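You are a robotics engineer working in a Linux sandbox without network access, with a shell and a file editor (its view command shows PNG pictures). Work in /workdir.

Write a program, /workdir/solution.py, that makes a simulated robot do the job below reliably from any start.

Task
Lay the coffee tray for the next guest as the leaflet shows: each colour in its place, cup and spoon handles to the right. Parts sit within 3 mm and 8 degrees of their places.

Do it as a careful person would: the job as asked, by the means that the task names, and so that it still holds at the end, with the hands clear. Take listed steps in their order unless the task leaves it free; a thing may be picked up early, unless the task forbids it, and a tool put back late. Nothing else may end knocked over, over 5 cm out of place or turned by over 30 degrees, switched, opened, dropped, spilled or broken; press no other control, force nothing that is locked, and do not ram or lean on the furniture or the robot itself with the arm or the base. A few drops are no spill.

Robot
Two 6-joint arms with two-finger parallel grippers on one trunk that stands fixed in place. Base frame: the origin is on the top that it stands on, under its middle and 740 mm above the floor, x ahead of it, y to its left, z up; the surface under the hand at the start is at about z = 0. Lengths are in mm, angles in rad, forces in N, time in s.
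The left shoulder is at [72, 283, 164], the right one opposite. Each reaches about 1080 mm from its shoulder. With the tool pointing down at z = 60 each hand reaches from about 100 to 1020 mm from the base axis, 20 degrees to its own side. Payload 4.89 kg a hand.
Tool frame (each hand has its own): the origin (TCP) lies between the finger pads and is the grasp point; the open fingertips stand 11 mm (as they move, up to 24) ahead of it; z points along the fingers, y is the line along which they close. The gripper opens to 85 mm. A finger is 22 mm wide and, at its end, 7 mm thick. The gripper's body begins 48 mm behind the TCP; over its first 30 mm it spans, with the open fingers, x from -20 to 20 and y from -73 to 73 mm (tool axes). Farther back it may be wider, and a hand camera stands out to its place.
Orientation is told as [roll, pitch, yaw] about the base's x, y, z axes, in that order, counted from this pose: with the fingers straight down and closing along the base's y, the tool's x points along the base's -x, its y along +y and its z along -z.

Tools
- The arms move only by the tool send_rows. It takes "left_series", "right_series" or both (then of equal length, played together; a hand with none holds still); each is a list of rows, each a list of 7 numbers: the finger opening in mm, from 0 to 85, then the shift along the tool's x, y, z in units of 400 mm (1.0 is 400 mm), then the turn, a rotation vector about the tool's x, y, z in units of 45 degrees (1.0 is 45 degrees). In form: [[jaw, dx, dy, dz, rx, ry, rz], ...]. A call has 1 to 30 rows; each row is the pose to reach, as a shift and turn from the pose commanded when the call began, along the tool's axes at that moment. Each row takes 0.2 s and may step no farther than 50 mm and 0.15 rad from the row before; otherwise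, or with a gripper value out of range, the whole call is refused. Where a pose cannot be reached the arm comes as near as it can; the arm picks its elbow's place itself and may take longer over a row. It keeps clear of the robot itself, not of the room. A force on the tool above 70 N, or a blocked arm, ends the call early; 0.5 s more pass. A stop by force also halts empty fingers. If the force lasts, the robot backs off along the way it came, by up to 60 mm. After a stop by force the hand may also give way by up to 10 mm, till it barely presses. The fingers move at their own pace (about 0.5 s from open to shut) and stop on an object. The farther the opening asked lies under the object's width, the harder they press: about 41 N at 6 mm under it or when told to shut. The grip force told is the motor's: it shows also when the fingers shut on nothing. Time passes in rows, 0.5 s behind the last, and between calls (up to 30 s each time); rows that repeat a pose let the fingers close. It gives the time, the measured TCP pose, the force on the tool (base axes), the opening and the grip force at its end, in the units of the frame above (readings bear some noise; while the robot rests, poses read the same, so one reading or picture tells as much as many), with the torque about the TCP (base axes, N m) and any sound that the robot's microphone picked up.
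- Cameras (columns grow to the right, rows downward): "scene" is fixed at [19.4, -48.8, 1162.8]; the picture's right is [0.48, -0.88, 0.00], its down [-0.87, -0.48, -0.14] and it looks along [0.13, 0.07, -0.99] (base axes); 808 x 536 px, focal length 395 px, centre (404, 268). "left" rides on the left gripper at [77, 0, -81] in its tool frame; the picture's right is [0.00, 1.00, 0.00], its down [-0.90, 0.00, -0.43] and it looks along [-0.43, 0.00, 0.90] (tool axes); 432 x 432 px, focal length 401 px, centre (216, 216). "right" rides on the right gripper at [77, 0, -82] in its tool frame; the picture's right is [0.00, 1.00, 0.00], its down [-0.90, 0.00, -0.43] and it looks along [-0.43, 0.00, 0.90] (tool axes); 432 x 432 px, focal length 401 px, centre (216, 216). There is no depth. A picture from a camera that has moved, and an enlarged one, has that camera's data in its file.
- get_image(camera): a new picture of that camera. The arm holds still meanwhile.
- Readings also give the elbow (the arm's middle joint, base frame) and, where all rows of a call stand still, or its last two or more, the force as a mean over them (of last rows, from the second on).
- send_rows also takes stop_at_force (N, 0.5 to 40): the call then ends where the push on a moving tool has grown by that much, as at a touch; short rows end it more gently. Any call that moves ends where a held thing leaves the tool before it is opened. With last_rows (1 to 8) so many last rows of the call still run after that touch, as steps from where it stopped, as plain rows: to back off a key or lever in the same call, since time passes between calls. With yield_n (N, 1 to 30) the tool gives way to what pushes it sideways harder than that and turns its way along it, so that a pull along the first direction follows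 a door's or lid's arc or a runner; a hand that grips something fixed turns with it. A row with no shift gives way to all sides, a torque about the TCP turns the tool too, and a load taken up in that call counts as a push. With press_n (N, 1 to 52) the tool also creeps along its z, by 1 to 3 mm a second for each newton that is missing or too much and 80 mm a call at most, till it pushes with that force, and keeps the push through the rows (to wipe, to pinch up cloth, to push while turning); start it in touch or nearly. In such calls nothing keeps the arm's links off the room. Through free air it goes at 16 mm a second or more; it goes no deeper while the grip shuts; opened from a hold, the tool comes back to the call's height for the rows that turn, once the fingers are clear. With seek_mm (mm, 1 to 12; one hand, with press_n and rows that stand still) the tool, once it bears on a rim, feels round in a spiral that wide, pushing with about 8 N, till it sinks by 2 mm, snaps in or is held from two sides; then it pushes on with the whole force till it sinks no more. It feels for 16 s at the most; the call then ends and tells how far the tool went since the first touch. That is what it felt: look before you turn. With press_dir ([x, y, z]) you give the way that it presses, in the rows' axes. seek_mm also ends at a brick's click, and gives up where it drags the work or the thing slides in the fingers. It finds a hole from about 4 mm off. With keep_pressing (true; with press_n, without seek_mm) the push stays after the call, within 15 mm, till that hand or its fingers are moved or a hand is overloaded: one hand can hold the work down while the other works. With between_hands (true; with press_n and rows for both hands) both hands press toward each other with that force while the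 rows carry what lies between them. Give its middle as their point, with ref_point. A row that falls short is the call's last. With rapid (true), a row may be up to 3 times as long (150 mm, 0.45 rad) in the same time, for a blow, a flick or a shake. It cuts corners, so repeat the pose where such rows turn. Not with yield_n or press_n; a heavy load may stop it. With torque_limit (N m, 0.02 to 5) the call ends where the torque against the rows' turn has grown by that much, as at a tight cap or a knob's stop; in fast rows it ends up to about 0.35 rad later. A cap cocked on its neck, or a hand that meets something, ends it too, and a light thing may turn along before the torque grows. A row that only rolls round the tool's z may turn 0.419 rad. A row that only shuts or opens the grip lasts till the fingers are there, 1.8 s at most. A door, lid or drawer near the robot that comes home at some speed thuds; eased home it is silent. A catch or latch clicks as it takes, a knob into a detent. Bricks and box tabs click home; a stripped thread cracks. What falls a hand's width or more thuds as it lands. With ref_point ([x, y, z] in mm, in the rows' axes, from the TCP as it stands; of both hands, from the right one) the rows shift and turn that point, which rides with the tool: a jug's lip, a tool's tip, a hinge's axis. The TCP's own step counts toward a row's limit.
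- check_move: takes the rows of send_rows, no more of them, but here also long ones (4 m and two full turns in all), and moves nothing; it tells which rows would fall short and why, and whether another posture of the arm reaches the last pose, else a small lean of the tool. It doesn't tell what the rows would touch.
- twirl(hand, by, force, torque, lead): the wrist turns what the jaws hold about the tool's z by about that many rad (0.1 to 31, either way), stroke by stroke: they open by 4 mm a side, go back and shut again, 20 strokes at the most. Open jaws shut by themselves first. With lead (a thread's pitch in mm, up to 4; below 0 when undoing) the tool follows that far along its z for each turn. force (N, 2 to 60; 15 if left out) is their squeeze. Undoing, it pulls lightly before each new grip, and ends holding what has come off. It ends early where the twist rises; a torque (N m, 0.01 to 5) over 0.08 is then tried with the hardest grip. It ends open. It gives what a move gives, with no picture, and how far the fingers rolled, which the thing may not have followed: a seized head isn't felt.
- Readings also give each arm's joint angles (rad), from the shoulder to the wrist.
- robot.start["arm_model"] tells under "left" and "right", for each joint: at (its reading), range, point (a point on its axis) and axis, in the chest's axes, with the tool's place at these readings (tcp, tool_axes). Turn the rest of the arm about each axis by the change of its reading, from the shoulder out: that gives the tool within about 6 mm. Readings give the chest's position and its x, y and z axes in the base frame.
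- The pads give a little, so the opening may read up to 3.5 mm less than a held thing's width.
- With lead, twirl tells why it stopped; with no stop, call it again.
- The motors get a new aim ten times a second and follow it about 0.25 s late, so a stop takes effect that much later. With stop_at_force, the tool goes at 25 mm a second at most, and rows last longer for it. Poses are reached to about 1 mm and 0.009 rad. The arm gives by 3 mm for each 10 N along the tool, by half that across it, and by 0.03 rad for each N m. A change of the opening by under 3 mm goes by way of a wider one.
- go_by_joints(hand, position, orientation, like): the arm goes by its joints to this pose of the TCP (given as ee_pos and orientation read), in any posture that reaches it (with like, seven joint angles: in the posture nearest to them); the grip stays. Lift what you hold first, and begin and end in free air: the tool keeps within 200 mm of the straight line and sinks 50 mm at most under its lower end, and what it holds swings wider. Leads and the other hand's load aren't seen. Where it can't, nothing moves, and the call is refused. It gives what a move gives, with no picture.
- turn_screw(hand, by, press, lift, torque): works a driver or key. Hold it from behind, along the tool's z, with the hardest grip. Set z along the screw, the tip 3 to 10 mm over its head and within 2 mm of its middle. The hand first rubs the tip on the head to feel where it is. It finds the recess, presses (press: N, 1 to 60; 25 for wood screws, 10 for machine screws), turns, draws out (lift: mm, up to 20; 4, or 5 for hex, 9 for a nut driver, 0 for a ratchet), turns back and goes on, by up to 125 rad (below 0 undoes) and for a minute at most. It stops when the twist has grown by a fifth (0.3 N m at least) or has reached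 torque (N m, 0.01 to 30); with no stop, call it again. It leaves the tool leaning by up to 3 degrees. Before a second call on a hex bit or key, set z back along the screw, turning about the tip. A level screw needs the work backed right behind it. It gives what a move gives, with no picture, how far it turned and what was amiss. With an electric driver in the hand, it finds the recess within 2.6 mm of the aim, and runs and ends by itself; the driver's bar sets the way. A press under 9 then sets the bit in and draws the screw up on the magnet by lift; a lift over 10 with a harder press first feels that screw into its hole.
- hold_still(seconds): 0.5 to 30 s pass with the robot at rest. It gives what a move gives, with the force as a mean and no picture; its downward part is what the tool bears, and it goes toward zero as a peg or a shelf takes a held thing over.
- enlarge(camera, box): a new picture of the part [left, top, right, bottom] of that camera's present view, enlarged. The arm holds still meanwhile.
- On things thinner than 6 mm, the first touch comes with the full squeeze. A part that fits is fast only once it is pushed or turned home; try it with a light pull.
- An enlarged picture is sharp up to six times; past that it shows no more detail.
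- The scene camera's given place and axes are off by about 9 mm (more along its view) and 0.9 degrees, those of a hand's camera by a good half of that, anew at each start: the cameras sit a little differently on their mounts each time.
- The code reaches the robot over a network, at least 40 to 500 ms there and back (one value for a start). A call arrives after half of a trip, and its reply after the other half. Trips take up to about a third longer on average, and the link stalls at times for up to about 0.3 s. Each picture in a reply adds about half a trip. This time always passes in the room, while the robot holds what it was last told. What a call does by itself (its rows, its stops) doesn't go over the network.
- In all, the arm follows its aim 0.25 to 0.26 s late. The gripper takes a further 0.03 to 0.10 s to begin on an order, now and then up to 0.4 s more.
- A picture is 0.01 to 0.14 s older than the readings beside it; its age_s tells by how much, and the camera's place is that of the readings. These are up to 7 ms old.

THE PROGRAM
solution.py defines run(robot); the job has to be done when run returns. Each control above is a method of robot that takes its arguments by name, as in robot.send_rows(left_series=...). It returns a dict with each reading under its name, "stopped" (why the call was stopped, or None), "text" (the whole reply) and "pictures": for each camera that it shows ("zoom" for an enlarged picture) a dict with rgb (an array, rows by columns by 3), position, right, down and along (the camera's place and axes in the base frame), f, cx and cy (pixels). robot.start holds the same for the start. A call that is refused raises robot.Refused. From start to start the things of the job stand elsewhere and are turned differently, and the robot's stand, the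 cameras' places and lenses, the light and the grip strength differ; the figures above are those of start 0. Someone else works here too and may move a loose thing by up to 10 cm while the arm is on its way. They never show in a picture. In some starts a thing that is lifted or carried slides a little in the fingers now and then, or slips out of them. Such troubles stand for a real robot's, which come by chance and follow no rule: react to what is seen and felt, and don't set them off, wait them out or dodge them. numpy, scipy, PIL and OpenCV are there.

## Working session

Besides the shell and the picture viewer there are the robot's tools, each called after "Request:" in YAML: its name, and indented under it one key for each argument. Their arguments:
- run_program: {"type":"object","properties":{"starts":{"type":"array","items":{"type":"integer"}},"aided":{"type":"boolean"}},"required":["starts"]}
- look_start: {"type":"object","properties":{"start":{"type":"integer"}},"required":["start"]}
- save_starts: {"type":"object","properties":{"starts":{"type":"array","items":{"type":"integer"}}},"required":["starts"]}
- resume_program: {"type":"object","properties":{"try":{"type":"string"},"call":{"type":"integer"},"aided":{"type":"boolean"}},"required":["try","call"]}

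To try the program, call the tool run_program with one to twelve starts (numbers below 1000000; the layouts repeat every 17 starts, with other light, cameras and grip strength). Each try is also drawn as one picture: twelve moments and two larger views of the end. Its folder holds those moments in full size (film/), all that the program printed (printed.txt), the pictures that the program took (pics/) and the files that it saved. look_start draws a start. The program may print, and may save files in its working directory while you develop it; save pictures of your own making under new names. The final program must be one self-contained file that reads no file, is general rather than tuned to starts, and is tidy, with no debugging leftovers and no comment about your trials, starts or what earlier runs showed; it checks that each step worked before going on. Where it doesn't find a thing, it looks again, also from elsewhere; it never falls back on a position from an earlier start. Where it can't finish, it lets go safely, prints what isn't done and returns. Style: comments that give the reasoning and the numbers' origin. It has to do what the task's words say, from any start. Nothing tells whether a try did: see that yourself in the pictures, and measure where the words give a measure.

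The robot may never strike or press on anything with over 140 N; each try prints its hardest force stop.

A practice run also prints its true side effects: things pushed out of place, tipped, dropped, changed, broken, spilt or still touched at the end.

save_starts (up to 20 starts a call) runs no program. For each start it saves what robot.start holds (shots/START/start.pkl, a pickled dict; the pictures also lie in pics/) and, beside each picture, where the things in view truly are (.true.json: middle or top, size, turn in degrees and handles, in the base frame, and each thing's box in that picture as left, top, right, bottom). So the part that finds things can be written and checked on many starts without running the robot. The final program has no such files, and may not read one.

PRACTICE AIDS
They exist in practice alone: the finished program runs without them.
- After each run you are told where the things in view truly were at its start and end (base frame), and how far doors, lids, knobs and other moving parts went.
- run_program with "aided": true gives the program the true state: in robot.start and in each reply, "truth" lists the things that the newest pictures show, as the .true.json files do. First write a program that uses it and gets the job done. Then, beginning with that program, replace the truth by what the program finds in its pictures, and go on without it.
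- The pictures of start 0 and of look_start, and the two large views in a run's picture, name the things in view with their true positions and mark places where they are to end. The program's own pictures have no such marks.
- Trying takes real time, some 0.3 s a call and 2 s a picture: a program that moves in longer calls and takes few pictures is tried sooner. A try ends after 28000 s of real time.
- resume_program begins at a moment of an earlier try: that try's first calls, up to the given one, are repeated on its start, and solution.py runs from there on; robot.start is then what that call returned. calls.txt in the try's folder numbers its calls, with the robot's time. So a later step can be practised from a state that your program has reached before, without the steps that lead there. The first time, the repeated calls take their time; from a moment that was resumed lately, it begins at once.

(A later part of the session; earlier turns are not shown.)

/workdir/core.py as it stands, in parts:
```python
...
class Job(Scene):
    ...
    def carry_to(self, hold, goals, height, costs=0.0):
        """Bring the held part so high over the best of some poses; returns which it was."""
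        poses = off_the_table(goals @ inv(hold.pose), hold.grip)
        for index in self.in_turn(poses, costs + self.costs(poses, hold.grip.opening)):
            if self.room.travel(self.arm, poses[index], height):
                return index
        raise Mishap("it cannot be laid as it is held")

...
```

Request:
run_program:
  starts: [167,168,138,162]
  aided: true

```text
start 167: the program ran to its end; ended at 1398 s after 635 calls; force stops 0; side effects: none; picture: runs/037_start167/film.png
truly, at the start (base frame, mm): tea packet middle [378.0, -290.0, 38.0], turned -90.0 degrees; tea packet middle [423.0, -290.0, 38.0], turned -90.0 degrees; tea packet middle [333.0, -290.0, 38.0], turned -90.0 degrees; coffee capsule middle [163.0, -47.0, 15.0], turned 77.0 degrees; coffee capsule middle [451.0, -200.0, 15.0], turned 106.0 degrees; coffee capsule middle [41.0, -265.0, 15.0], turned 77.0 degrees; milk pot middle [93.0, -90.0, 14.0], turned -4.0 degrees; sugar pot middle [434.0, 308.0, 22.0], turned -91.0 degrees; sugar pot lid middle [579.0, 321.0, 14.0], turned -95.0 degrees; espresso cup middle [361.0, 303.0, 28.0], turned -94.0 degrees; espresso cup middle [545.0, 461.0, 28.0], turned 144.0 degrees; espresso spoon middle [257.0, 313.0, 15.0], turned -90.0 degrees; espresso spoon middle [293.0, 313.0, 15.0], turned -90.0 degrees; leaflet middle [594.0, 42.0, 133.0], turned -91.0 degrees; lamp shade middle [438.0, 625.0, 54.0], turned -90.0 degrees; coffee tray middle [356.0, 40.0, 19.0], turned -90.0 degrees
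truly, at the end (base frame, mm): tea packet middle [438.0, 168.0, 52.0], turned -90.0 degrees; tea packet middle [438.0, 97.0, 52.0], turned -90.0 degrees; tea packet middle [438.0, 25.0, 52.0], turned -90.0 degrees; coffee capsule middle [369.0, 180.0, 24.0], turned 62.0 degrees; coffee capsule middle [368.0, 128.0, 24.0], turned -171.0 degrees; coffee capsule middle [368.0, 75.0, 24.0], turned 136.0 degrees; coffee capsule middle [368.0, 23.0, 24.0], turned 62.0 degrees; milk pot middle [353.0, -46.0, 23.0], turned -49.0 degrees; milk pot middle [353.0, -100.0, 23.0], turned 133.0 degrees; sugar pot middle [422.0, -84.0, 31.0], turned -137.0 degrees; sugar pot lid middle [422.0, -83.0, 60.0], turned 102.0 degrees; espresso cup middle [294.0, 159.0, 37.0], turned -90.0 degrees; espresso cup middle [294.0, 64.0, 37.0], turned -90.0 degrees; espresso spoon middle [304.0, -66.0, 28.0], turned -90.0 degrees; espresso spoon middle [272.0, -66.0, 28.0], turned -90.0 degrees
The tray is laid.
real 1338 cpu 341 views 128 rss 287

start 168: the program ran to its end; ended at 2458 s after 930 calls; force stops 0; side effects: none; picture: runs/037_start168/film.png
truly, at the start (base frame, mm): tea packet middle [278.0, -290.0, 38.0], turned -90.0 degrees; tea packet middle [323.0, -290.0, 38.0], turned -90.0 degrees; coffee capsule middle [462.0, -252.0, 15.0], turned 56.0 degrees; coffee capsule middle [377.0, -425.0, 15.0], turned -29.0 degrees; coffee capsule middle [401.0, -320.0, 15.0], turned -90.0 degrees; milk pot middle [71.0, -210.0, 14.0], turned -125.0 degrees; milk pot middle [86.0, -283.0, 14.0], turned -34.0 degrees; sugar pot middle [445.0, 381.0, 22.0], turned 163.0 degrees; sugar pot lid middle [42.0, 283.0, 14.0], turned 87.0 degrees; espresso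 cup middle [311.0, 304.0, 28.0], turned -114.0 degrees; espresso cup middle [203.0, 438.0, 28.0], turned 61.0 degrees; espresso spoon middle [157.0, 313.0, 15.0], turned -90.0 degrees; espresso spoon middle [193.0, 313.0, 15.0], turned -90.0 degrees; leaflet middle [508.0, 26.0, 133.0], turned -92.0 degrees; coffee tray middle [256.0, 40.0, 19.0], turned -90.0 degrees
truly, at the end (base frame, mm): coffee capsule middle [268.0, 127.0, 24.0], turned 164.0 degrees; coffee capsule middle [268.0, 77.0, 24.0], turned 30.0 degrees; coffee capsule middle [268.0, 25.0, 24.0], turned -44.0 degrees; milk pot middle [252.0, -45.0, 23.0], turned -170.0 degrees; milk pot middle [253.0, -100.0, 23.0], turned -5.0 degrees; sugar pot middle [321.0, -84.0, 31.0], turned 103.0 degrees; sugar pot lid middle [321.0, -85.0, 60.0], turned -168.0 degrees; espresso cup middle [194.0, 64.0, 37.0], turned -90.0 degrees; espresso cup middle [194.0, 159.0, 37.0], turned -91.0 degrees; espresso spoon middle [204.0, -66.0, 28.0], turned -90.0 degrees; espresso spoon middle [170.0, -66.0, 28.0], turned -90.0 degrees
The tray is laid.
real 2454 cpu 762 views 239 rss 427

start 138: the program ran to its end; ended at 1309 s after 656 calls; force stops 0; side effects: none; picture: runs/037_start138/film.png
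truly, at the start (base frame, mm): tea packet middle [378.0, -290.0, 38.0], turned -90.0 degrees; tea packet middle [423.0, -290.0, 38.0], turned -90.0 degrees; tea packet middle [333.0, -290.0, 38.0], turned -90.0 degrees; coffee capsule middle [419.0, -428.0, 15.0], turned 133.0 degrees; coffee capsule middle [92.0, -209.0, 15.0], turned -143.0 degrees; coffee capsule middle [165.0, 100.0, 15.0], turned -138.0 degrees; coffee capsule middle [573.0, -304.0, 15.0], turned -171.0 degrees; milk pot middle [285.0, -364.0, 14.0], turned 129.0 degrees; milk pot middle [257.0, -230.0, 14.0], turned 4.0 degrees; espresso cup middle [363.0, 282.0, 28.0], turned -86.0 degrees; espresso cup middle [400.0, 417.0, 28.0], turned -123.0 degrees; espresso spoon middle [257.0, 313.0, 15.0], turned -90.0 degrees; espresso spoon middle [293.0, 313.0, 15.0], turned -90.0 degrees; leaflet middle [629.0, -14.0, 133.0], turned -88.0 degrees; coffee tray middle [356.0, 40.0, 19.0], turned -90.0 degrees
truly, at the end (base frame, mm): tea packet middle [438.0, 168.0, 52.0], turned -90.0 degrees; tea packet middle [438.0, 96.0, 52.0], turned -90.0 degrees; tea packet middle [438.0, 24.0, 52.0], turned -90.0 degrees; coffee capsule middle [369.0, 181.0, 24.0], turned -167.0 degrees; coffee capsule middle [368.0, 128.0, 24.0], turned -72.0 degrees; coffee capsule middle [369.0, 76.0, 24.0], turned -108.0 degrees; coffee capsule middle [369.0, 24.0, 24.0], turned -127.0 degrees; milk pot middle [352.0, -99.0, 23.0], turned 32.0 degrees; milk pot middle [354.0, -44.0, 23.0], turned 9.0 degrees; sugar pot middle [421.0, -84.0, 31.0], turned 68.0 degrees; sugar pot lid middle [422.0, -85.0, 60.0], turned -50.0 degrees; espresso cup middle [293.0, 159.0, 37.0], turned -90.0 degrees; espresso cup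 middle [294.0, 64.0, 37.0], turned -90.0 degrees; espresso spoon middle [304.0, -67.0, 28.0], turned -90.0 degrees; espresso spoon middle [271.0, -67.0, 28.0], turned -90.0 degrees; light bulb middle [278.0, 775.0, 36.0], turned -90.0 degrees
The tray is laid.
real 1284 cpu 320 views 143 rss 307

start 162: the program ran to its end; ended at 4037 s after 1462 calls; force stops 0; side effects: none; picture: runs/037_start162/film.png
truly, at the start (base frame, mm): tea packet middle [328.0, -840.0, 38.0], turned -90.0 degrees; tea packet middle [373.0, -840.0, 38.0], turned -90.0 degrees; tea packet middle [283.0, -840.0, 38.0], turned -90.0 degrees; coffee capsule middle [244.0, -1016.0, 15.0], turned 65.0 degrees; coffee capsule middle [322.0, -955.0, 15.0], turned -126.0 degrees; coffee capsule middle [463.0, -925.0, 15.0], turned 43.0 degrees; coffee capsule middle [466.0, -815.0, 15.0], turned -25.0 degrees; milk pot middle [58.0, -609.0, 14.0], turned 112.0 degrees; milk pot middle [59.0, -849.0, 14.0], turned 111.0 degrees; sugar pot middle [69.0, -228.0, 22.0], turned 51.0 degrees; sugar pot lid middle [565.0, -170.0, 14.0], turned 20.0 degrees; espresso cup middle [330.0, -265.0, 28.0], turned -88.0 degrees; espresso cup middle [272.0, -118.0, 28.0], turned -100.0 degrees; espresso spoon middle [207.0, -237.0, 15.0], turned -90.0 degrees; espresso spoon middle [243.0, -237.0, 15.0], turned -90.0 degrees; lamp shade middle [388.0, 75.0, 54.0], turned -90.0 degrees
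truly, at the end (base frame, mm): tea packet middle [388.0, -382.0, 52.0], turned -90.0 degrees; tea packet middle [387.0, -455.0, 52.0], turned -90.0 degrees; tea packet middle [388.0, -526.0, 52.0], turned -90.0 degrees; coffee capsule middle [317.0, -370.0, 24.0], turned 155.0 degrees; coffee capsule middle [318.0, -422.0, 24.0], turned 67.0 degrees; coffee capsule middle [319.0, -474.0, 24.0], turned 34.0 degrees; sugar pot middle [371.0, -636.0, 31.0], turned -69.0 degrees; sugar pot lid middle [372.0, -636.0, 60.0], turned -41.0 degrees; espresso cup middle [244.0, -486.0, 37.0], turned -89.0 degrees; espresso cup middle [244.0, -391.0, 37.0], turned -90.0 degrees; espresso spoon middle [253.0, -617.0, 28.0], turned -90.0 degrees; espresso spoon middle [221.0, -616.0, 28.0], turned -90.0 degrees
Not done: milk pot 2 (the fingers touched something).
real 4228 cpu 1801 views 399 rss 646
```

```bash
cd /workdir && cp final_035.py solution.py && sed -n '/== milk pot 2/,/== sugar pot/p' runs/037_start162/dev.txt | grep -v "checkpoint\|SAYS\|in hand\| tray \|zoom\| lead " | sed 's/  */ /g; s/array//g' | cut -c1-125 | head -34
```

```text
 534.3 == milk pot 2
 542.3 plan right False 1.7 [-90. -8. 0.]
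 545.0 close 66 0.74 0.57 [ 59.09 -848.51 0. ] [0.02 1.39] -90.0 TRUE-est [-0.1 -0.5 -0.3] yaw tilt 0
 550.0 grip 37.4 [-0.22 -0.19 -0.66]
 559.9 set down [ 46.9 -714.4 22.8] 78
 563.1 FLIPPED 78 [ 47.07 -676.55 13.75]
 588.5 stray ['0.83 t78 z0', '0.81 t78 z0', '0.76 t78 z1', '0.74 t77 z1']
 588.5 examined 68 69 0.73 [ 50.11 -676.95 12.72] [-88. 78. 0.] TRUE-est [-0.6 0.9 0.3] yaw tilt 78
 588.5 FLIP FAILED neither hand can grip it
 602.2 plan right True 2.8 [-88. 70. 0.]
 604.7 close 70 0.69 0.35 [ 49.98 -676.54 12.72] [-0.13 0.41] -87.6 TRUE-est [-0.6 0.5 0.3] yaw tilt 78
 610.3 grip 36.7 [-0.54 1.04 -0.98]
 621.9 call 318 send_rows STOPPED stopped in row 5 (right hand): the held thing left the tool; the commanded pose is now the 
 621.9 MISHAP! stopped in row 5 (right hand): the held thing left the tool; the commanded pose is now the measured one
 649.4 stray ['0.88 t40 z8', '0.88 t40 z8', '0.88 t40 z8', '0.88 t40 z8']
 649.4 examined 72 73 0.87 [ 308.85 -653.16 16.08] [ 4. -38. -16.] TRUE-est [-0.2 -0.1 1. ] yaw tilt 41
 649.4 MISHAP stopped in row 5 (right hand): the held thing left the tool; the commanded pose is now the measured one
 680.6 stray ['0.88 t41 z8', '0.88 t41 z8', '0.88 t41 z8', '0.88 t41 z8']
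 680.6 examined 75 76 0.83 [ 308.66 -653.43 16.5 ] [ -1. -39. -13.] TRUE-est [0.1 0.1 0.7] yaw tilt 41
 694.4 stray ['0.40 t17 z1', '0.40 t18 z-0', '0.37 t0 z36', '0.37 t0 z36']
 694.4 examined 77 78 0.05 [ 373.08 -637.71 4.28] [ 3. -13. -10.] TRUE-est [-69.7 -14.7 10. ] yaw tilt 41
 709.1 stray ['0.22 t78 z18', '0.21 t78 z18', '0.21 t78 z0', '0.19 t78 z0']
 709.1 examined 79 80 0.15 [ 238.61 -834.83 30.72] [-0. 78. 0.] TRUE-est [ 47.4 184.9 -5.7] yaw tilt 41
 722.5 stray ['0.90 t41 z8', '0.90 t41 z8', '0.90 t41 z8', '0.90 t41 z8']
 722.5 examined 81 82 0.76 [ 308.72 -653.17 16.45] [ 2. -38. -15.] TRUE-est [ 0. -0.2 0.7] yaw tilt 41
 722.5 MISHAP neither hand can grip it
 753.1 stray ['0.88 t41 z8', '0.88 t41 z8', '0.88 t41 z9', '0.88 t41 z8']
 753.1 examined 84 85 0.83 [ 308.73 -653.3 16.68] [-153. 30. 29.] TRUE-est [ 0. -0. 0.5] yaw tilt 41
 766.7 stray ['0.29 t78 z0', '0.26 t78 z0', '0.25 t78 z36', '0.24 t78 z36']
 766.7 examined 86 87 0.15 [ 226.49 -629.69 12.72] [89. 78. 0.] TRUE-est [76.3 21.7 7.3] yaw tilt 0
 780.4 stray ['0.87 t41 z8', '0.87 t41 z9', '0.87 t41 z8', '0.86 t41 z8']
 780.4 examined 88 89 0.85 [ 309.02 -653.01 16.88] [-148. 28. 32.] TRUE-est [-0.2 -0.3 0.4] yaw tilt 41
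 795.2 stray ['0.42 t148 z4', '0.41 t0 z0', '0.39 t0 z36', '0.38 t0 z0']
 795.2 examined 90 91 0.2 [ 247.29 -488.63 37.5 ] [-180. 9. 149.] TRUE-est [ 53.9 -112.8 -2.4] yaw tilt 0
```

```bash
cd /workdir && for s in 167 168 138 162; do echo "## $s"; grep " == \|FLIP\|doubt\|MISHAP " runs/037_start$s/dev.txt | sed 's/  */ /g; s/ == /=/; s/MISHAP //; s/it cannot be laid as it is held/regrip/; s/neither hand can grip it/cramped/; s/\[.*//' | awk '/=/{if($0 ~ /capsule [23]|milk pot 2|sugar|lid|cup 1|packet 1|review/) printf "%s;",$0; next} {printf "%s;",$0}' | cut -c1-900; echo; done
```

```text
## 167
 125.2=tea packet 1; 256.1=capsule 2; 287.0 FLIPPED 104 ; 344.3 FLIPPED 180 ; 439.5 regrip; 527.9 regrip; 573.4=capsule 3; 689.7=milk pot 2; 722.8 FLIPPED 78 ; 829.7 FLIPPED 160 ; 945.3 regrip; 983.6=sugar pot;1025.1=lid;1060.3 FLIPPED 110 ;1165.2 regrip;1203.0=cup 1;1364.4=review;

## 168
 249.1 doubt spoon 0.31 ; 257.6=tea packet 1; 414.5=capsule 2; 466.8 FLIPPED 104 ; 532.5 FLIPPED 180 ; 645.0 regrip; 718.9 it does not sit in its place; 856.4 doubt capsule 0.26 ; 874.5 doubt capsule 0.26 ;1273.7 it was not found;1273.7=capsule 3;1422.1=milk pot 2;1454.1 FLIPPED 78 ;1549.6 FLIPPED 160 ;1698.8 regrip;1750.3=sugar pot;1805.1=lid;1891.1 FLIPPED 110 ;2013.6 regrip;2053.2=cup 1;2225.1=review;2254.2=capsule 2;2416.4=review;

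## 138
 155.6=tea packet 1; 289.1=capsule 2; 320.6 FLIPPED 104 ; 390.7 FLIPPED 180 ; 478.6 regrip; 532.2=capsule 3; 646.4=milk pot 2; 682.1 FLIPPED 78 ; 801.5 FLIPPED 160 ; 902.0 regrip; 939.7=sugar pot; 972.9=lid;1013.2 FLIPPED 110 ;1113.3 regrip;1148.8=cup 1;1280.5=review;

## 162
 96.2=tea packet 1; 222.9=capsule 2; 253.4 FLIPPED 104 ; 305.4 FLIPPED 180 ; 383.9 regrip; 439.1=capsule 3; 534.3=milk pot 2; 563.1 FLIPPED 78 ; 588.5 FLIP FAILED cramped; 649.4 stopped in row 5 (right hand): the held thing left the tool; the commanded pose is now the measured one; 722.5 cramped; 795.2 cramped; 833.2 cramped;1888.2 the fingers touched something;1967.5 cramped;2049.5 the fingers touched something;2117.2 cramped;2117.2=sugar pot;2170.7=lid;2170.7 FLIP FAILED cramped;2207.7=cup 1;2346.9=review;2369.4=milk pot 2;3263.6 the fingers touched something;3356.5 the fingers touched something;3483.6 the fingers touched something;3567.4 the fingers touched something;3687.5 the fingers touched something;3779.0 the fingers touched something;3870.1 cramped;4001.9 the fingers touched something;4001.9=review;
```

```bash
cd /workdir && ls && cat final.sh && cat build.sh && wc -l src/*.py final_035.py && ls runs | tail -20
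```

```text
a.out
allp.py
b.out
ba.npy
ba.py
build.sh
chk.py
ck.py
core.py
dv.py
e1.py
e2.py
e3.py
e4.py
ed.py
feat.pkl
final.py
final.sh
final_035.py
final_prev.py
leaf.py
meas35.py
mont.py
o1.txt
o2.txt
pics
prof.py
prof2.py
runs
shots
slips.py
sm.py
solution.py
sp0.pkl
sp1.pkl
src
src_old
src_v2
src_v3
src_v4
start0
t1.py
t10.py
t11.py
t12.py
t13.py
t14.py
t15.py
t16.py
t17.py
t18.py
t19.py
t2.py
t20.py
t21.py
t22.py
t23.py
t24.py
t25.py
t26.py
t27.py
t28.py
t29.py
t3.py
t30.py
t31.py
t32.py
t33.py
t34.py
t4.py
t40.py
t41.py
t42.py
t43.py
t44.py
t5.out
t5.py
t50.py
t51.py
t52.py
t53.py
t54.py
t55.py
t56.py
t57.py
t58.py
t59.py
t6.py
t60.py
t61.py
t62.py
t63.py
t64.py
t65.py
t66.py
t66l.py
t67.py
t68.py
t69.py
t7.py
t70.py
t71.py
t72.py
t8.py
t9.py
tints.pkl
v
vis.py
x10.py
x2.py
x3.py
x4.py
x5.py
x6.py
x7.py
x8.py
x9.py
xlib.py
cd /workdir
cat src/a_head.py src/b_things.py src/c_vision.py src/d_arm.py src/e_job.py | grep -v '^ *log(' > final.py
python3 -c "import final"
cd /workdir
cat src/a_head.py src/b_things.py src/c_vision.py src/d_arm.py src/e_job.py src/z_dev.py > core.py
cp core.py solution.py
python3 -c "import core"
if [ -n "$1" ]; then python3 -c "
import pickle,base64
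L=pickle.load(open('$1/log.pkl','rb'))
open('solution.py','a').write('_RESUME=(%d,%r)\\n'%($2,base64.b64encode(L['states'][$2])))"; fi
   136 src/a_head.py
   183 src/b_things.py
   550 src/c_vision.py
   389 src/d_arm.py
   963 src/e_job.py
   123 src/e_job0.py
   129 src/z_dev.py
  2111 final_035.py
  4584 total
035_start154
035_start155
035_start156
035_start157
035_start158
035_start159
035_start160
035_start161
035_start162
035_start163
035_start164
035_start165
036_start166
036_start167
036_start168
036_start179
037_start138
037_start162
037_start167
037_start168
```

```bash
cd /workdir && cat src/a_head.py src/b_things.py
```

```text
"""Lay the coffee tray as its leaflet shows.

The hand cameras do all the measuring. The program
  1. finds the tray and, on its pattern of seats, calibrates each hand camera's mount,
  2. reads from the leaflet's "FROM ABOVE" panel which colour goes where,
  3. surveys the table for the parts,
  4. lays them in the leaflet's order: a close look, the grip, a look at how the part sits in
     the fingers, a guarded descent, and a look at the result,
  5. checks the whole tray once more and moves the hands clear.

Lengths are in mm, angles in rad, and poses are 4 x 4 matrices in the base frame.
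"""
import itertools
from contextlib import suppress
from dataclasses import dataclass, field
from functools import cache

import cv2
import numpy as np
from scipy import ndimage
from scipy.optimize import least_squares
from scipy.spatial.transform import Rotation

inv = np.linalg.inv
norm = np.linalg.norm


class Mishap(Exception):
    """A step did not go as planned; the caller may look again and retry."""


class Cramped(Mishap):
    """There is no room for a hand round the part."""


class NotFound(Mishap):
    """All the looking that could be done has been done."""


# A picture that cannot be measured is a reason to try again, too.
TROUBLES = (Mishap, ValueError, cv2.error)


# ---------------------------------------------------------------------------------- geometry

def frame(position=(0, 0, 0), yaw=0.0, pitch=0.0, roll=0.0):
    (cr, cp, cy), (sr, sp, sy) = np.cos([roll, pitch, yaw]), np.sin([roll, pitch, yaw])
    return np.array([[cy * cp, cy * sp * sr - sy * cr, cy * sp * cr + sy * sr, position[0]],
                     [sy * cp, sy * sp * sr + cy * cr, sy * sp * cr - cy * sr, position[1]],
                     [-sp, cp * sr, cp * cr, position[2]],
                     [0, 0, 0, 1]])


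# The tool's axes when its orientation reads [0, 0, 0].
FINGERS_DOWN = np.diag([-1.0, 1.0, -1.0, 1.0])


def tool_frame(position, yaw=0.0, pitch=0.0, roll=0.0):
    return frame(position, yaw, pitch, roll) @ FINGERS_DOWN


def angles(pose):
    """Yaw, pitch and roll, as frame() takes them."""
    return np.array([np.arctan2(pose[1, 0], pose[0, 0]), np.arcsin(np.clip(-pose[2, 0], -1, 1)),
                     np.arctan2(pose[2, 1], pose[2, 2])])


def rotvec(pose):
    return Rotation.from_matrix(pose[:3, :3]).as_rotvec()


def apply(pose, points):
    return np.asarray(points, float) @ pose[:3, :3].T + pose[:3, 3]


def shifted(pose, shift):
    return frame(shift) @ pose


def above(pose, height):
    return shifted(pose, (0, 0, height))


def between(start, end, share):
    pose = shifted(start, share * (end[:3, 3] - start[:3, 3]))
    pose[:3, :3] = start[:3, :3] @ Rotation.from_rotvec(share * rotvec(inv(start) @ end)).as_matrix()
    return pose


def distance(first, second):
    """How far poses differ; a turn counts as it moves a point 100 mm out."""
    return norm((first - second) * (70.7, 70.7, 70.7, 1), axis=(-2, -1))


def tilt_of(pose):
    return np.arccos(np.clip(pose[2, 2], -1, 1))


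def upright(pose):
    return tilt_of(pose) < 0.3


def unit(vectors):
    return vectors / np.maximum(norm(vectors, axis=-1, keepdims=True), 1e-9)


def ring(radius, z, centre=(0, 0), count=48):
    turn = np.arange(count) * 2 * np.pi / count
    return np.c_[centre[0] + radius * np.cos(turn), centre[1] + radius * np.sin(turn),
                 np.full(count, float(z))]


def lathe(*profile):
    return np.vstack([ring(radius, z) for radius, z in profile])


def oblong(half_x, half_y, z, centre=(0, 0)):
    return np.array([[centre[0] + sx * half_x, centre[1] + sy * half_y, z]
                     for sx, sy in ((1, 1), (-1, 1), (-1, -1), (1, -1))], float)


def block(half_x, half_y, bottom, top, centre=(0, 0)):
    return np.vstack([oblong(half_x, half_y, z, centre) for z in (bottom, top)])


def rounded(half_x, half_y, top, radius):
    """A block whose edges are rounded."""
    corners = block(half_x - radius, half_y - radius, radius, top - radius)
    ways = unit(np.array(list(itertools.product((0, 1), repeat=3))[1:], float))
    return np.vstack([corner + radius * ways * np.sign(corner - (0, 0, top / 2)) for corner in corners])


def grid(xs, ys, z=0.0):
    return np.array([[x, y, z] for x in xs for y in ys], float)


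# ------------------------------------------------------------------- the things and their sizes
# Sizes were triangulated from calibrated close-ups of the things themselves.

@dataclass(eq=False)
class Shape:
    """What a camera sees of a thing, in its own frame (origin under its middle, z up)."""
    hulls: list                                 # convex pieces; their union gives the silhouette
    faces: list = field(default_factory=list)   # outlines on its upper side
    holes: list = field(default_factory=list)   # the same, with the thing outside them
    pale: bool = False      # the faces are known to be paler than all around them
    sunk: dict = field(default_factory=dict)    # standing at one height, it is hidden up to another


# The tray's frame: origin on the table under its middle, x away from the guest, y to the left.
TRAY_HALF = (115.0, 185.0)
TRAY_TOP, SEAT_FLOOR, TRAY_RIM, HOLDER_TOP, RAIL_TOP, PEG_TOP = 18.0, 9.5, 24.0, 36.5, 26.5, 32.1
SLOTS = [(82.0, y) for y in (128.0, 56.0, -16.0)]
SLOT_HALF, HOLDER_HALF = (5.25, 29.1), (13.0, 112.0)
CAPSULE_SEATS = [(12.0, y) for y in (140.0, 88.0, 36.0, -16.0)]
MILK_SEATS = [(-3.0, -85.0), (-3.0, -140.0)]
POT_SEAT = (66.0, -125.0)
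CUP_SEATS = [(-62.0, 130.0), (-62.0, 35.0)]
SPOON_LANES = [(-52.2, -107.4), (-85.2, -107.4)]
RAILS, RAIL_HALF = [(-68.7, -89.0), (-68.7, -146.0)], (30.3, 2.8)
PEGS = [(x + side * 8.3, y) for x, _ in SPOON_LANES for _, y in RAILS for side in (-1, 1)]
RECESSES = ([(seat, 19.1) for seat in CAPSULE_SEATS] + [(seat, 15.3) for seat in MILK_SEATS]
            + [(seat, 24.8) for seat in CUP_SEATS] + [(POT_SEAT, 25.7)])
TRAY = Shape([], [ring(radius, (TRAY_TOP + SEAT_FLOOR) / 2, seat) for seat, radius in RECESSES]
             + [oblong(*SLOT_HALF, HOLDER_TOP, slot) for slot in SLOTS]
             + [oblong(*RAIL_HALF, RAIL_TOP, rail) for rail in RAILS]
             + [oblong(*HOLDER_HALF, HOLDER_TOP, SLOTS[1]), oblong(*TRAY_HALF, TRAY_RIM)])
TRAY_RIMS = ([block(2, TRAY_HALF[1], 0, TRAY_RIM, (s * (TRAY_HALF[0] - 2), 0)) for s in (-1, 1)]
             + [block(TRAY_HALF[0], 2, 0, TRAY_RIM, (0, s * (TRAY_HALF[1] - 2))) for s in (-1, 1)])
TRAY_BLOCKS = ([block(*TRAY_HALF, 0, TRAY_TOP), block(*HOLDER_HALF, 0, HOLDER_TOP, SLOTS[1])]
               + [block(*RAIL_HALF, 0, PEG_TOP, rail) for rail in RAILS] + TRAY_RIMS)

# The leaflet's frame: origin under the middle of its lower edge, axes as the tray's. It is an A3
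# sheet that leans back on a stand, and its panel shows the tray at a scale of 0.3.
SHEET_HALF, SHEET_TOP, SHEET_LEAN, STAND_DEPTH = 210.0, 265.0, np.radians(60), 193.0
PANEL = frame(pitch=-SHEET_LEAN) @ frame((49.0, -100.8, 0)) @ np.diag([0.3, 0.3, 0.3, 1])
LEAFLET = Shape([], [apply(PANEL, outline) for outline in
                     [oblong(*TRAY_HALF, 0), oblong(*HOLDER_HALF, 0, SLOTS[1]),
                      ring(25.5, 0, POT_SEAT)] + [ring(18.5, 0, seat) for seat in MILK_SEATS]
                     + [ring(23.5, 0, seat) for seat in CUP_SEATS]])

# The job's stretch of table in the tray's frame. The wall is at its back, and other people's
# things stand beyond its ends.
AREA_X, AREA_Y = (-340.0, 385.0), (-540.0, 500.0)


def tip_lead(opening):
    """How far the fingertips stand ahead of the TCP: 10.7 mm open, 24.6 mm shut, on a 57 mm link."""
    return 10.7 + 0.985 * (np.sqrt(57.15 ** 2 - (opening / 2 - 4.9) ** 2) - 43.04)


BOTH_WAYS = np.array([0, np.pi])


@dataclass(eq=False)
class Grip:
    pose: np.ndarray    # of the tool, in the part's frame
    width: float
    cost: float
    opening: float      # of the fingers as they come and go


def grips(width, lowest, depth, yaws=(0,), x=0.0, cost=0.0,
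          leans=(0, 8, 15, 22, 30, 37, 45, 60, 70), play=14):
    """Grips with the tool upright, or leaning (in degrees) about the line along which it closes.

    The lower corner of the 22 mm wide fingertips stays at the height `lowest`, and the part's
    axis crosses the pads `depth` behind their tips. The fingers open `play` wider than the part.
    """
    found = []
    for yaw, lean, side in itertools.product(yaws, np.radians(leans), (1, -1)):
        if lean or side > 0:
            height = lowest + depth * np.cos(lean) + 11 * np.sin(lean)
            crossing = tool_frame((x, 0, height), yaw, side * lean)
            found.append(Grip(crossing @ frame((0, 0, depth - tip_lead(width))), width,
                              cost + 12 * lean, width + play))
    return found


def flat_packet_grips(lean, past):
    """A packet that lies flat is taken by its narrow sides, with the fingertips `past` its middle plane.

    The fingers open less than usual, as its neighbour in the holder is only 16 mm away.
    """
    depth = (past - 11 * np.cos(np.radians(lean))) / np.sin(np.radians(lean))
    return grips(56, 36, depth, BOTH_WAYS + np.pi / 2, cost=30 - 3 * past, leans=[lean], play=8)


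def makeshift_grips(height, foot):
    """Grips that only serve to move or turn a fallen part: by its two ends, or by its foot."""
    ends = frame((0, 0, height / 2), roll=np.pi / 2) @ tool_frame((0, 0, tip_lead(height) - 8))
    over = frame((0, 0, height), roll=np.pi)
    return [Grip(ends, height, 30, height + 10)] + [
        Grip(over @ grip.pose, foot, grip.cost, grip.opening)
        for grip in grips(foot, height - 20, 10, cost=30, leans=(45, 60))]


@dataclass(eq=False)
class Kind:
    """One kind of part. A handle, or a packet's width, lies along its x axis."""
    name: str
    shape: Shape
    patch: np.ndarray       # points that show its colour from above
    tint: tuple             # that colour, see tint(); None where the leaflet has to tell
    grips: list             # all keep the fingertips 2.5 mm or more over the tray
    floor: float = SEAT_FLOOR       # height of its underside when laid
    brim: float = TRAY_TOP          # height of the edge that it passes on its way in
    tipped: list = ()       # (pitch, roll) in degrees in which it can lie after a fall
    teetering: list = ()    # the same, from which it settles upright when let go
    round: bool = True
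    stand: list = ()        # blocks of the stand on which it waits

    def __post_init__(self):
        self.points = np.vstack([hull[::max(1, len(hull) // 16)] for hull in self.shape.hulls])
        self.middle = (self.points.min(0) + self.points.max(0)) / 2
        self.core = self.middle + 0.4 * (self.points - self.middle)
        self.radius = norm(self.points - self.middle, axis=1).max()
        self.waiting = -min((points[:, 2].min() for points in self.stand), default=0.0)
        self.depth = self.brim - self.floor
        self.spins = np.array([frame(yaw=k * np.pi / 12) for k in range(24 if self.round else 1)])


IN_RECESS = {SEAT_FLOOR: TRAY_TOP}
TEAL, WHITE = (-0.55, -0.05, -0.38), (0.08, 0.03, 0.27)

PACKET = Kind("tea packet", Shape([rounded(28, 4.5, 65.8, 2)], sunk={5: 20, 19: HOLDER_TOP}),
              grid(np.arange(-24, 25, 4), (-2, 0, 2), 63), None,
              grips(9, 44, 14, BOTH_WAYS)
              + [grip for lean in (45, 60, 70) for past in (3.7, 1.5)
                 for grip in flat_packet_grips(lean, past)],
              19.0, HOLDER_TOP, [(0, 90), (90, 0)], round=False, stand=[block(38, 24, -5, 14)])
CAPSULE = Kind("capsule", Shape([lathe((18.5, 0), (18.5, 1.2)),
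                                 lathe((15.3, 1.2), (12.3, 25), (10.2, 28.6))],
                                [ring(10.2, 28.6)], sunk=IN_RECESS),
               lathe((11, 8), (10, 18), (6, 27)), None,
               grips(28, 11, 8) + makeshift_grips(28.6, 37), tipped=[(104, 0), (180, 0)])
MILK = Kind("milk pot", Shape([lathe((13, 0), (15.8, 27.3)), lathe((18.8, 27.3), (18.8, 28.6))],
                              [ring(18.8, 28.6)], sunk=IN_RECESS),
            lathe((11, 28.6), (15, 28.6)), (-0.2, 0.32, 0.27),
            grips(37.6, 14, 14) + makeshift_grips(28.6, 31), tipped=[(78, 0), (180, 0)])
POT = Kind("sugar pot", Shape([lathe((25, 0), (25, 43.6))], [ring(25, 43.6)], [ring(22.2, 43.6)],
                              sunk=IN_RECESS),
           ring(23.6, 43.6), TEAL, grips(50, 16, 14) + makeshift_grips(43.6, 50),
           tipped=[(90, 0), (180, 0)])
# A lid that lies on its knob is taken edge-on by its rim and rolled half a turn. That brings it
# from a tilt of 138 degrees to one of 42, from which it settles flat.
LID = Kind("lid", Shape([lathe((21, 0), (21, 6)), lathe((25.4, 6), (25.4, 8.8)),
                         lathe((7, 8.8), (8.5, 24), (5.8, 26.7))], sunk={47.1: 53.1}),
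           lathe((11, 8.8), (16, 8.8), (21, 8.8)), TEAL,
           grips(17, 11.5, 11) + grips(50.8, -3, 6, cost=30, leans=[95]),
           47.1, 53.1, [(138, 0)], [(42, 0)])
CUP = Kind("cup", Shape([lathe((23.5, 0), (27.4, 13), (27.4, 55.7)),
                         block(11.2, 3.2, 19.3, 50.7, (38.2, 0))],
                        [ring(27.4, 55.7)], [ring(24.2, 55.7)], sunk=IN_RECESS),
           ring(25.8, 55.7), WHITE,
           [grip for askew in (0, 0.35, -0.35, 0.7, -0.7)
            for grip in grips(54.8, 28, 13, BOTH_WAYS + askew, cost=8 * abs(askew))],
           tipped=[(48, 0), (32, 90), (32, -90)], round=False)
# From afar, white china hardly stands out from the grey table but for its lit upper faces.
CUP_RIM = Shape([], CUP.shape.faces, CUP.shape.holes, pale=True)
CUP_TOP = Shape([], CUP_RIM.faces + [oblong(9.5, 3.1, 47.5, (37.5, 0))], CUP_RIM.holes, pale=True)
# The camera sees the spoon's bowl only with the tool turned one way, so the other way costs more.
# The shallow grips are for a spoon that lies on the table.
SPOON = Kind("spoon", Shape([block(38.8, 3.4, 0, 4.0, (13.7, 0)),
                             ring(1, 0) * (14.0, 9.6, 0) + (-38.8, 0, 5.0)]),
             grid(np.arange(-20, 50, 2), (0,), 4), (0.03, -0.01, 0.05),
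             [grip for (lowest, extra), (yaw, more) in itertools.product(((-3.5, 0), (0.8, 20)),
                                                                         ((0, 0), (np.pi, 15)))
              for grip in grips(7, lowest, 5, [yaw], x=8, cost=extra + more)],
             RAIL_TOP, PEG_TOP, round=False,
             stand=[block(45, 18, -13, -8, (10, 0))]
             + [block(3, 18, -13, 6, (x, 0)) for x in (-18, 39)])

# The leaflet's steps in their order.
STEPS = [(PACKET, SLOTS), (CAPSULE, CAPSULE_SEATS), (MILK, MILK_SEATS), (POT, [POT_SEAT]),
         (LID, [POT_SEAT]), (CUP, CUP_SEATS), (SPOON, SPOON_LANES)]
HANDLE_RIGHT = -np.pi / 2
```

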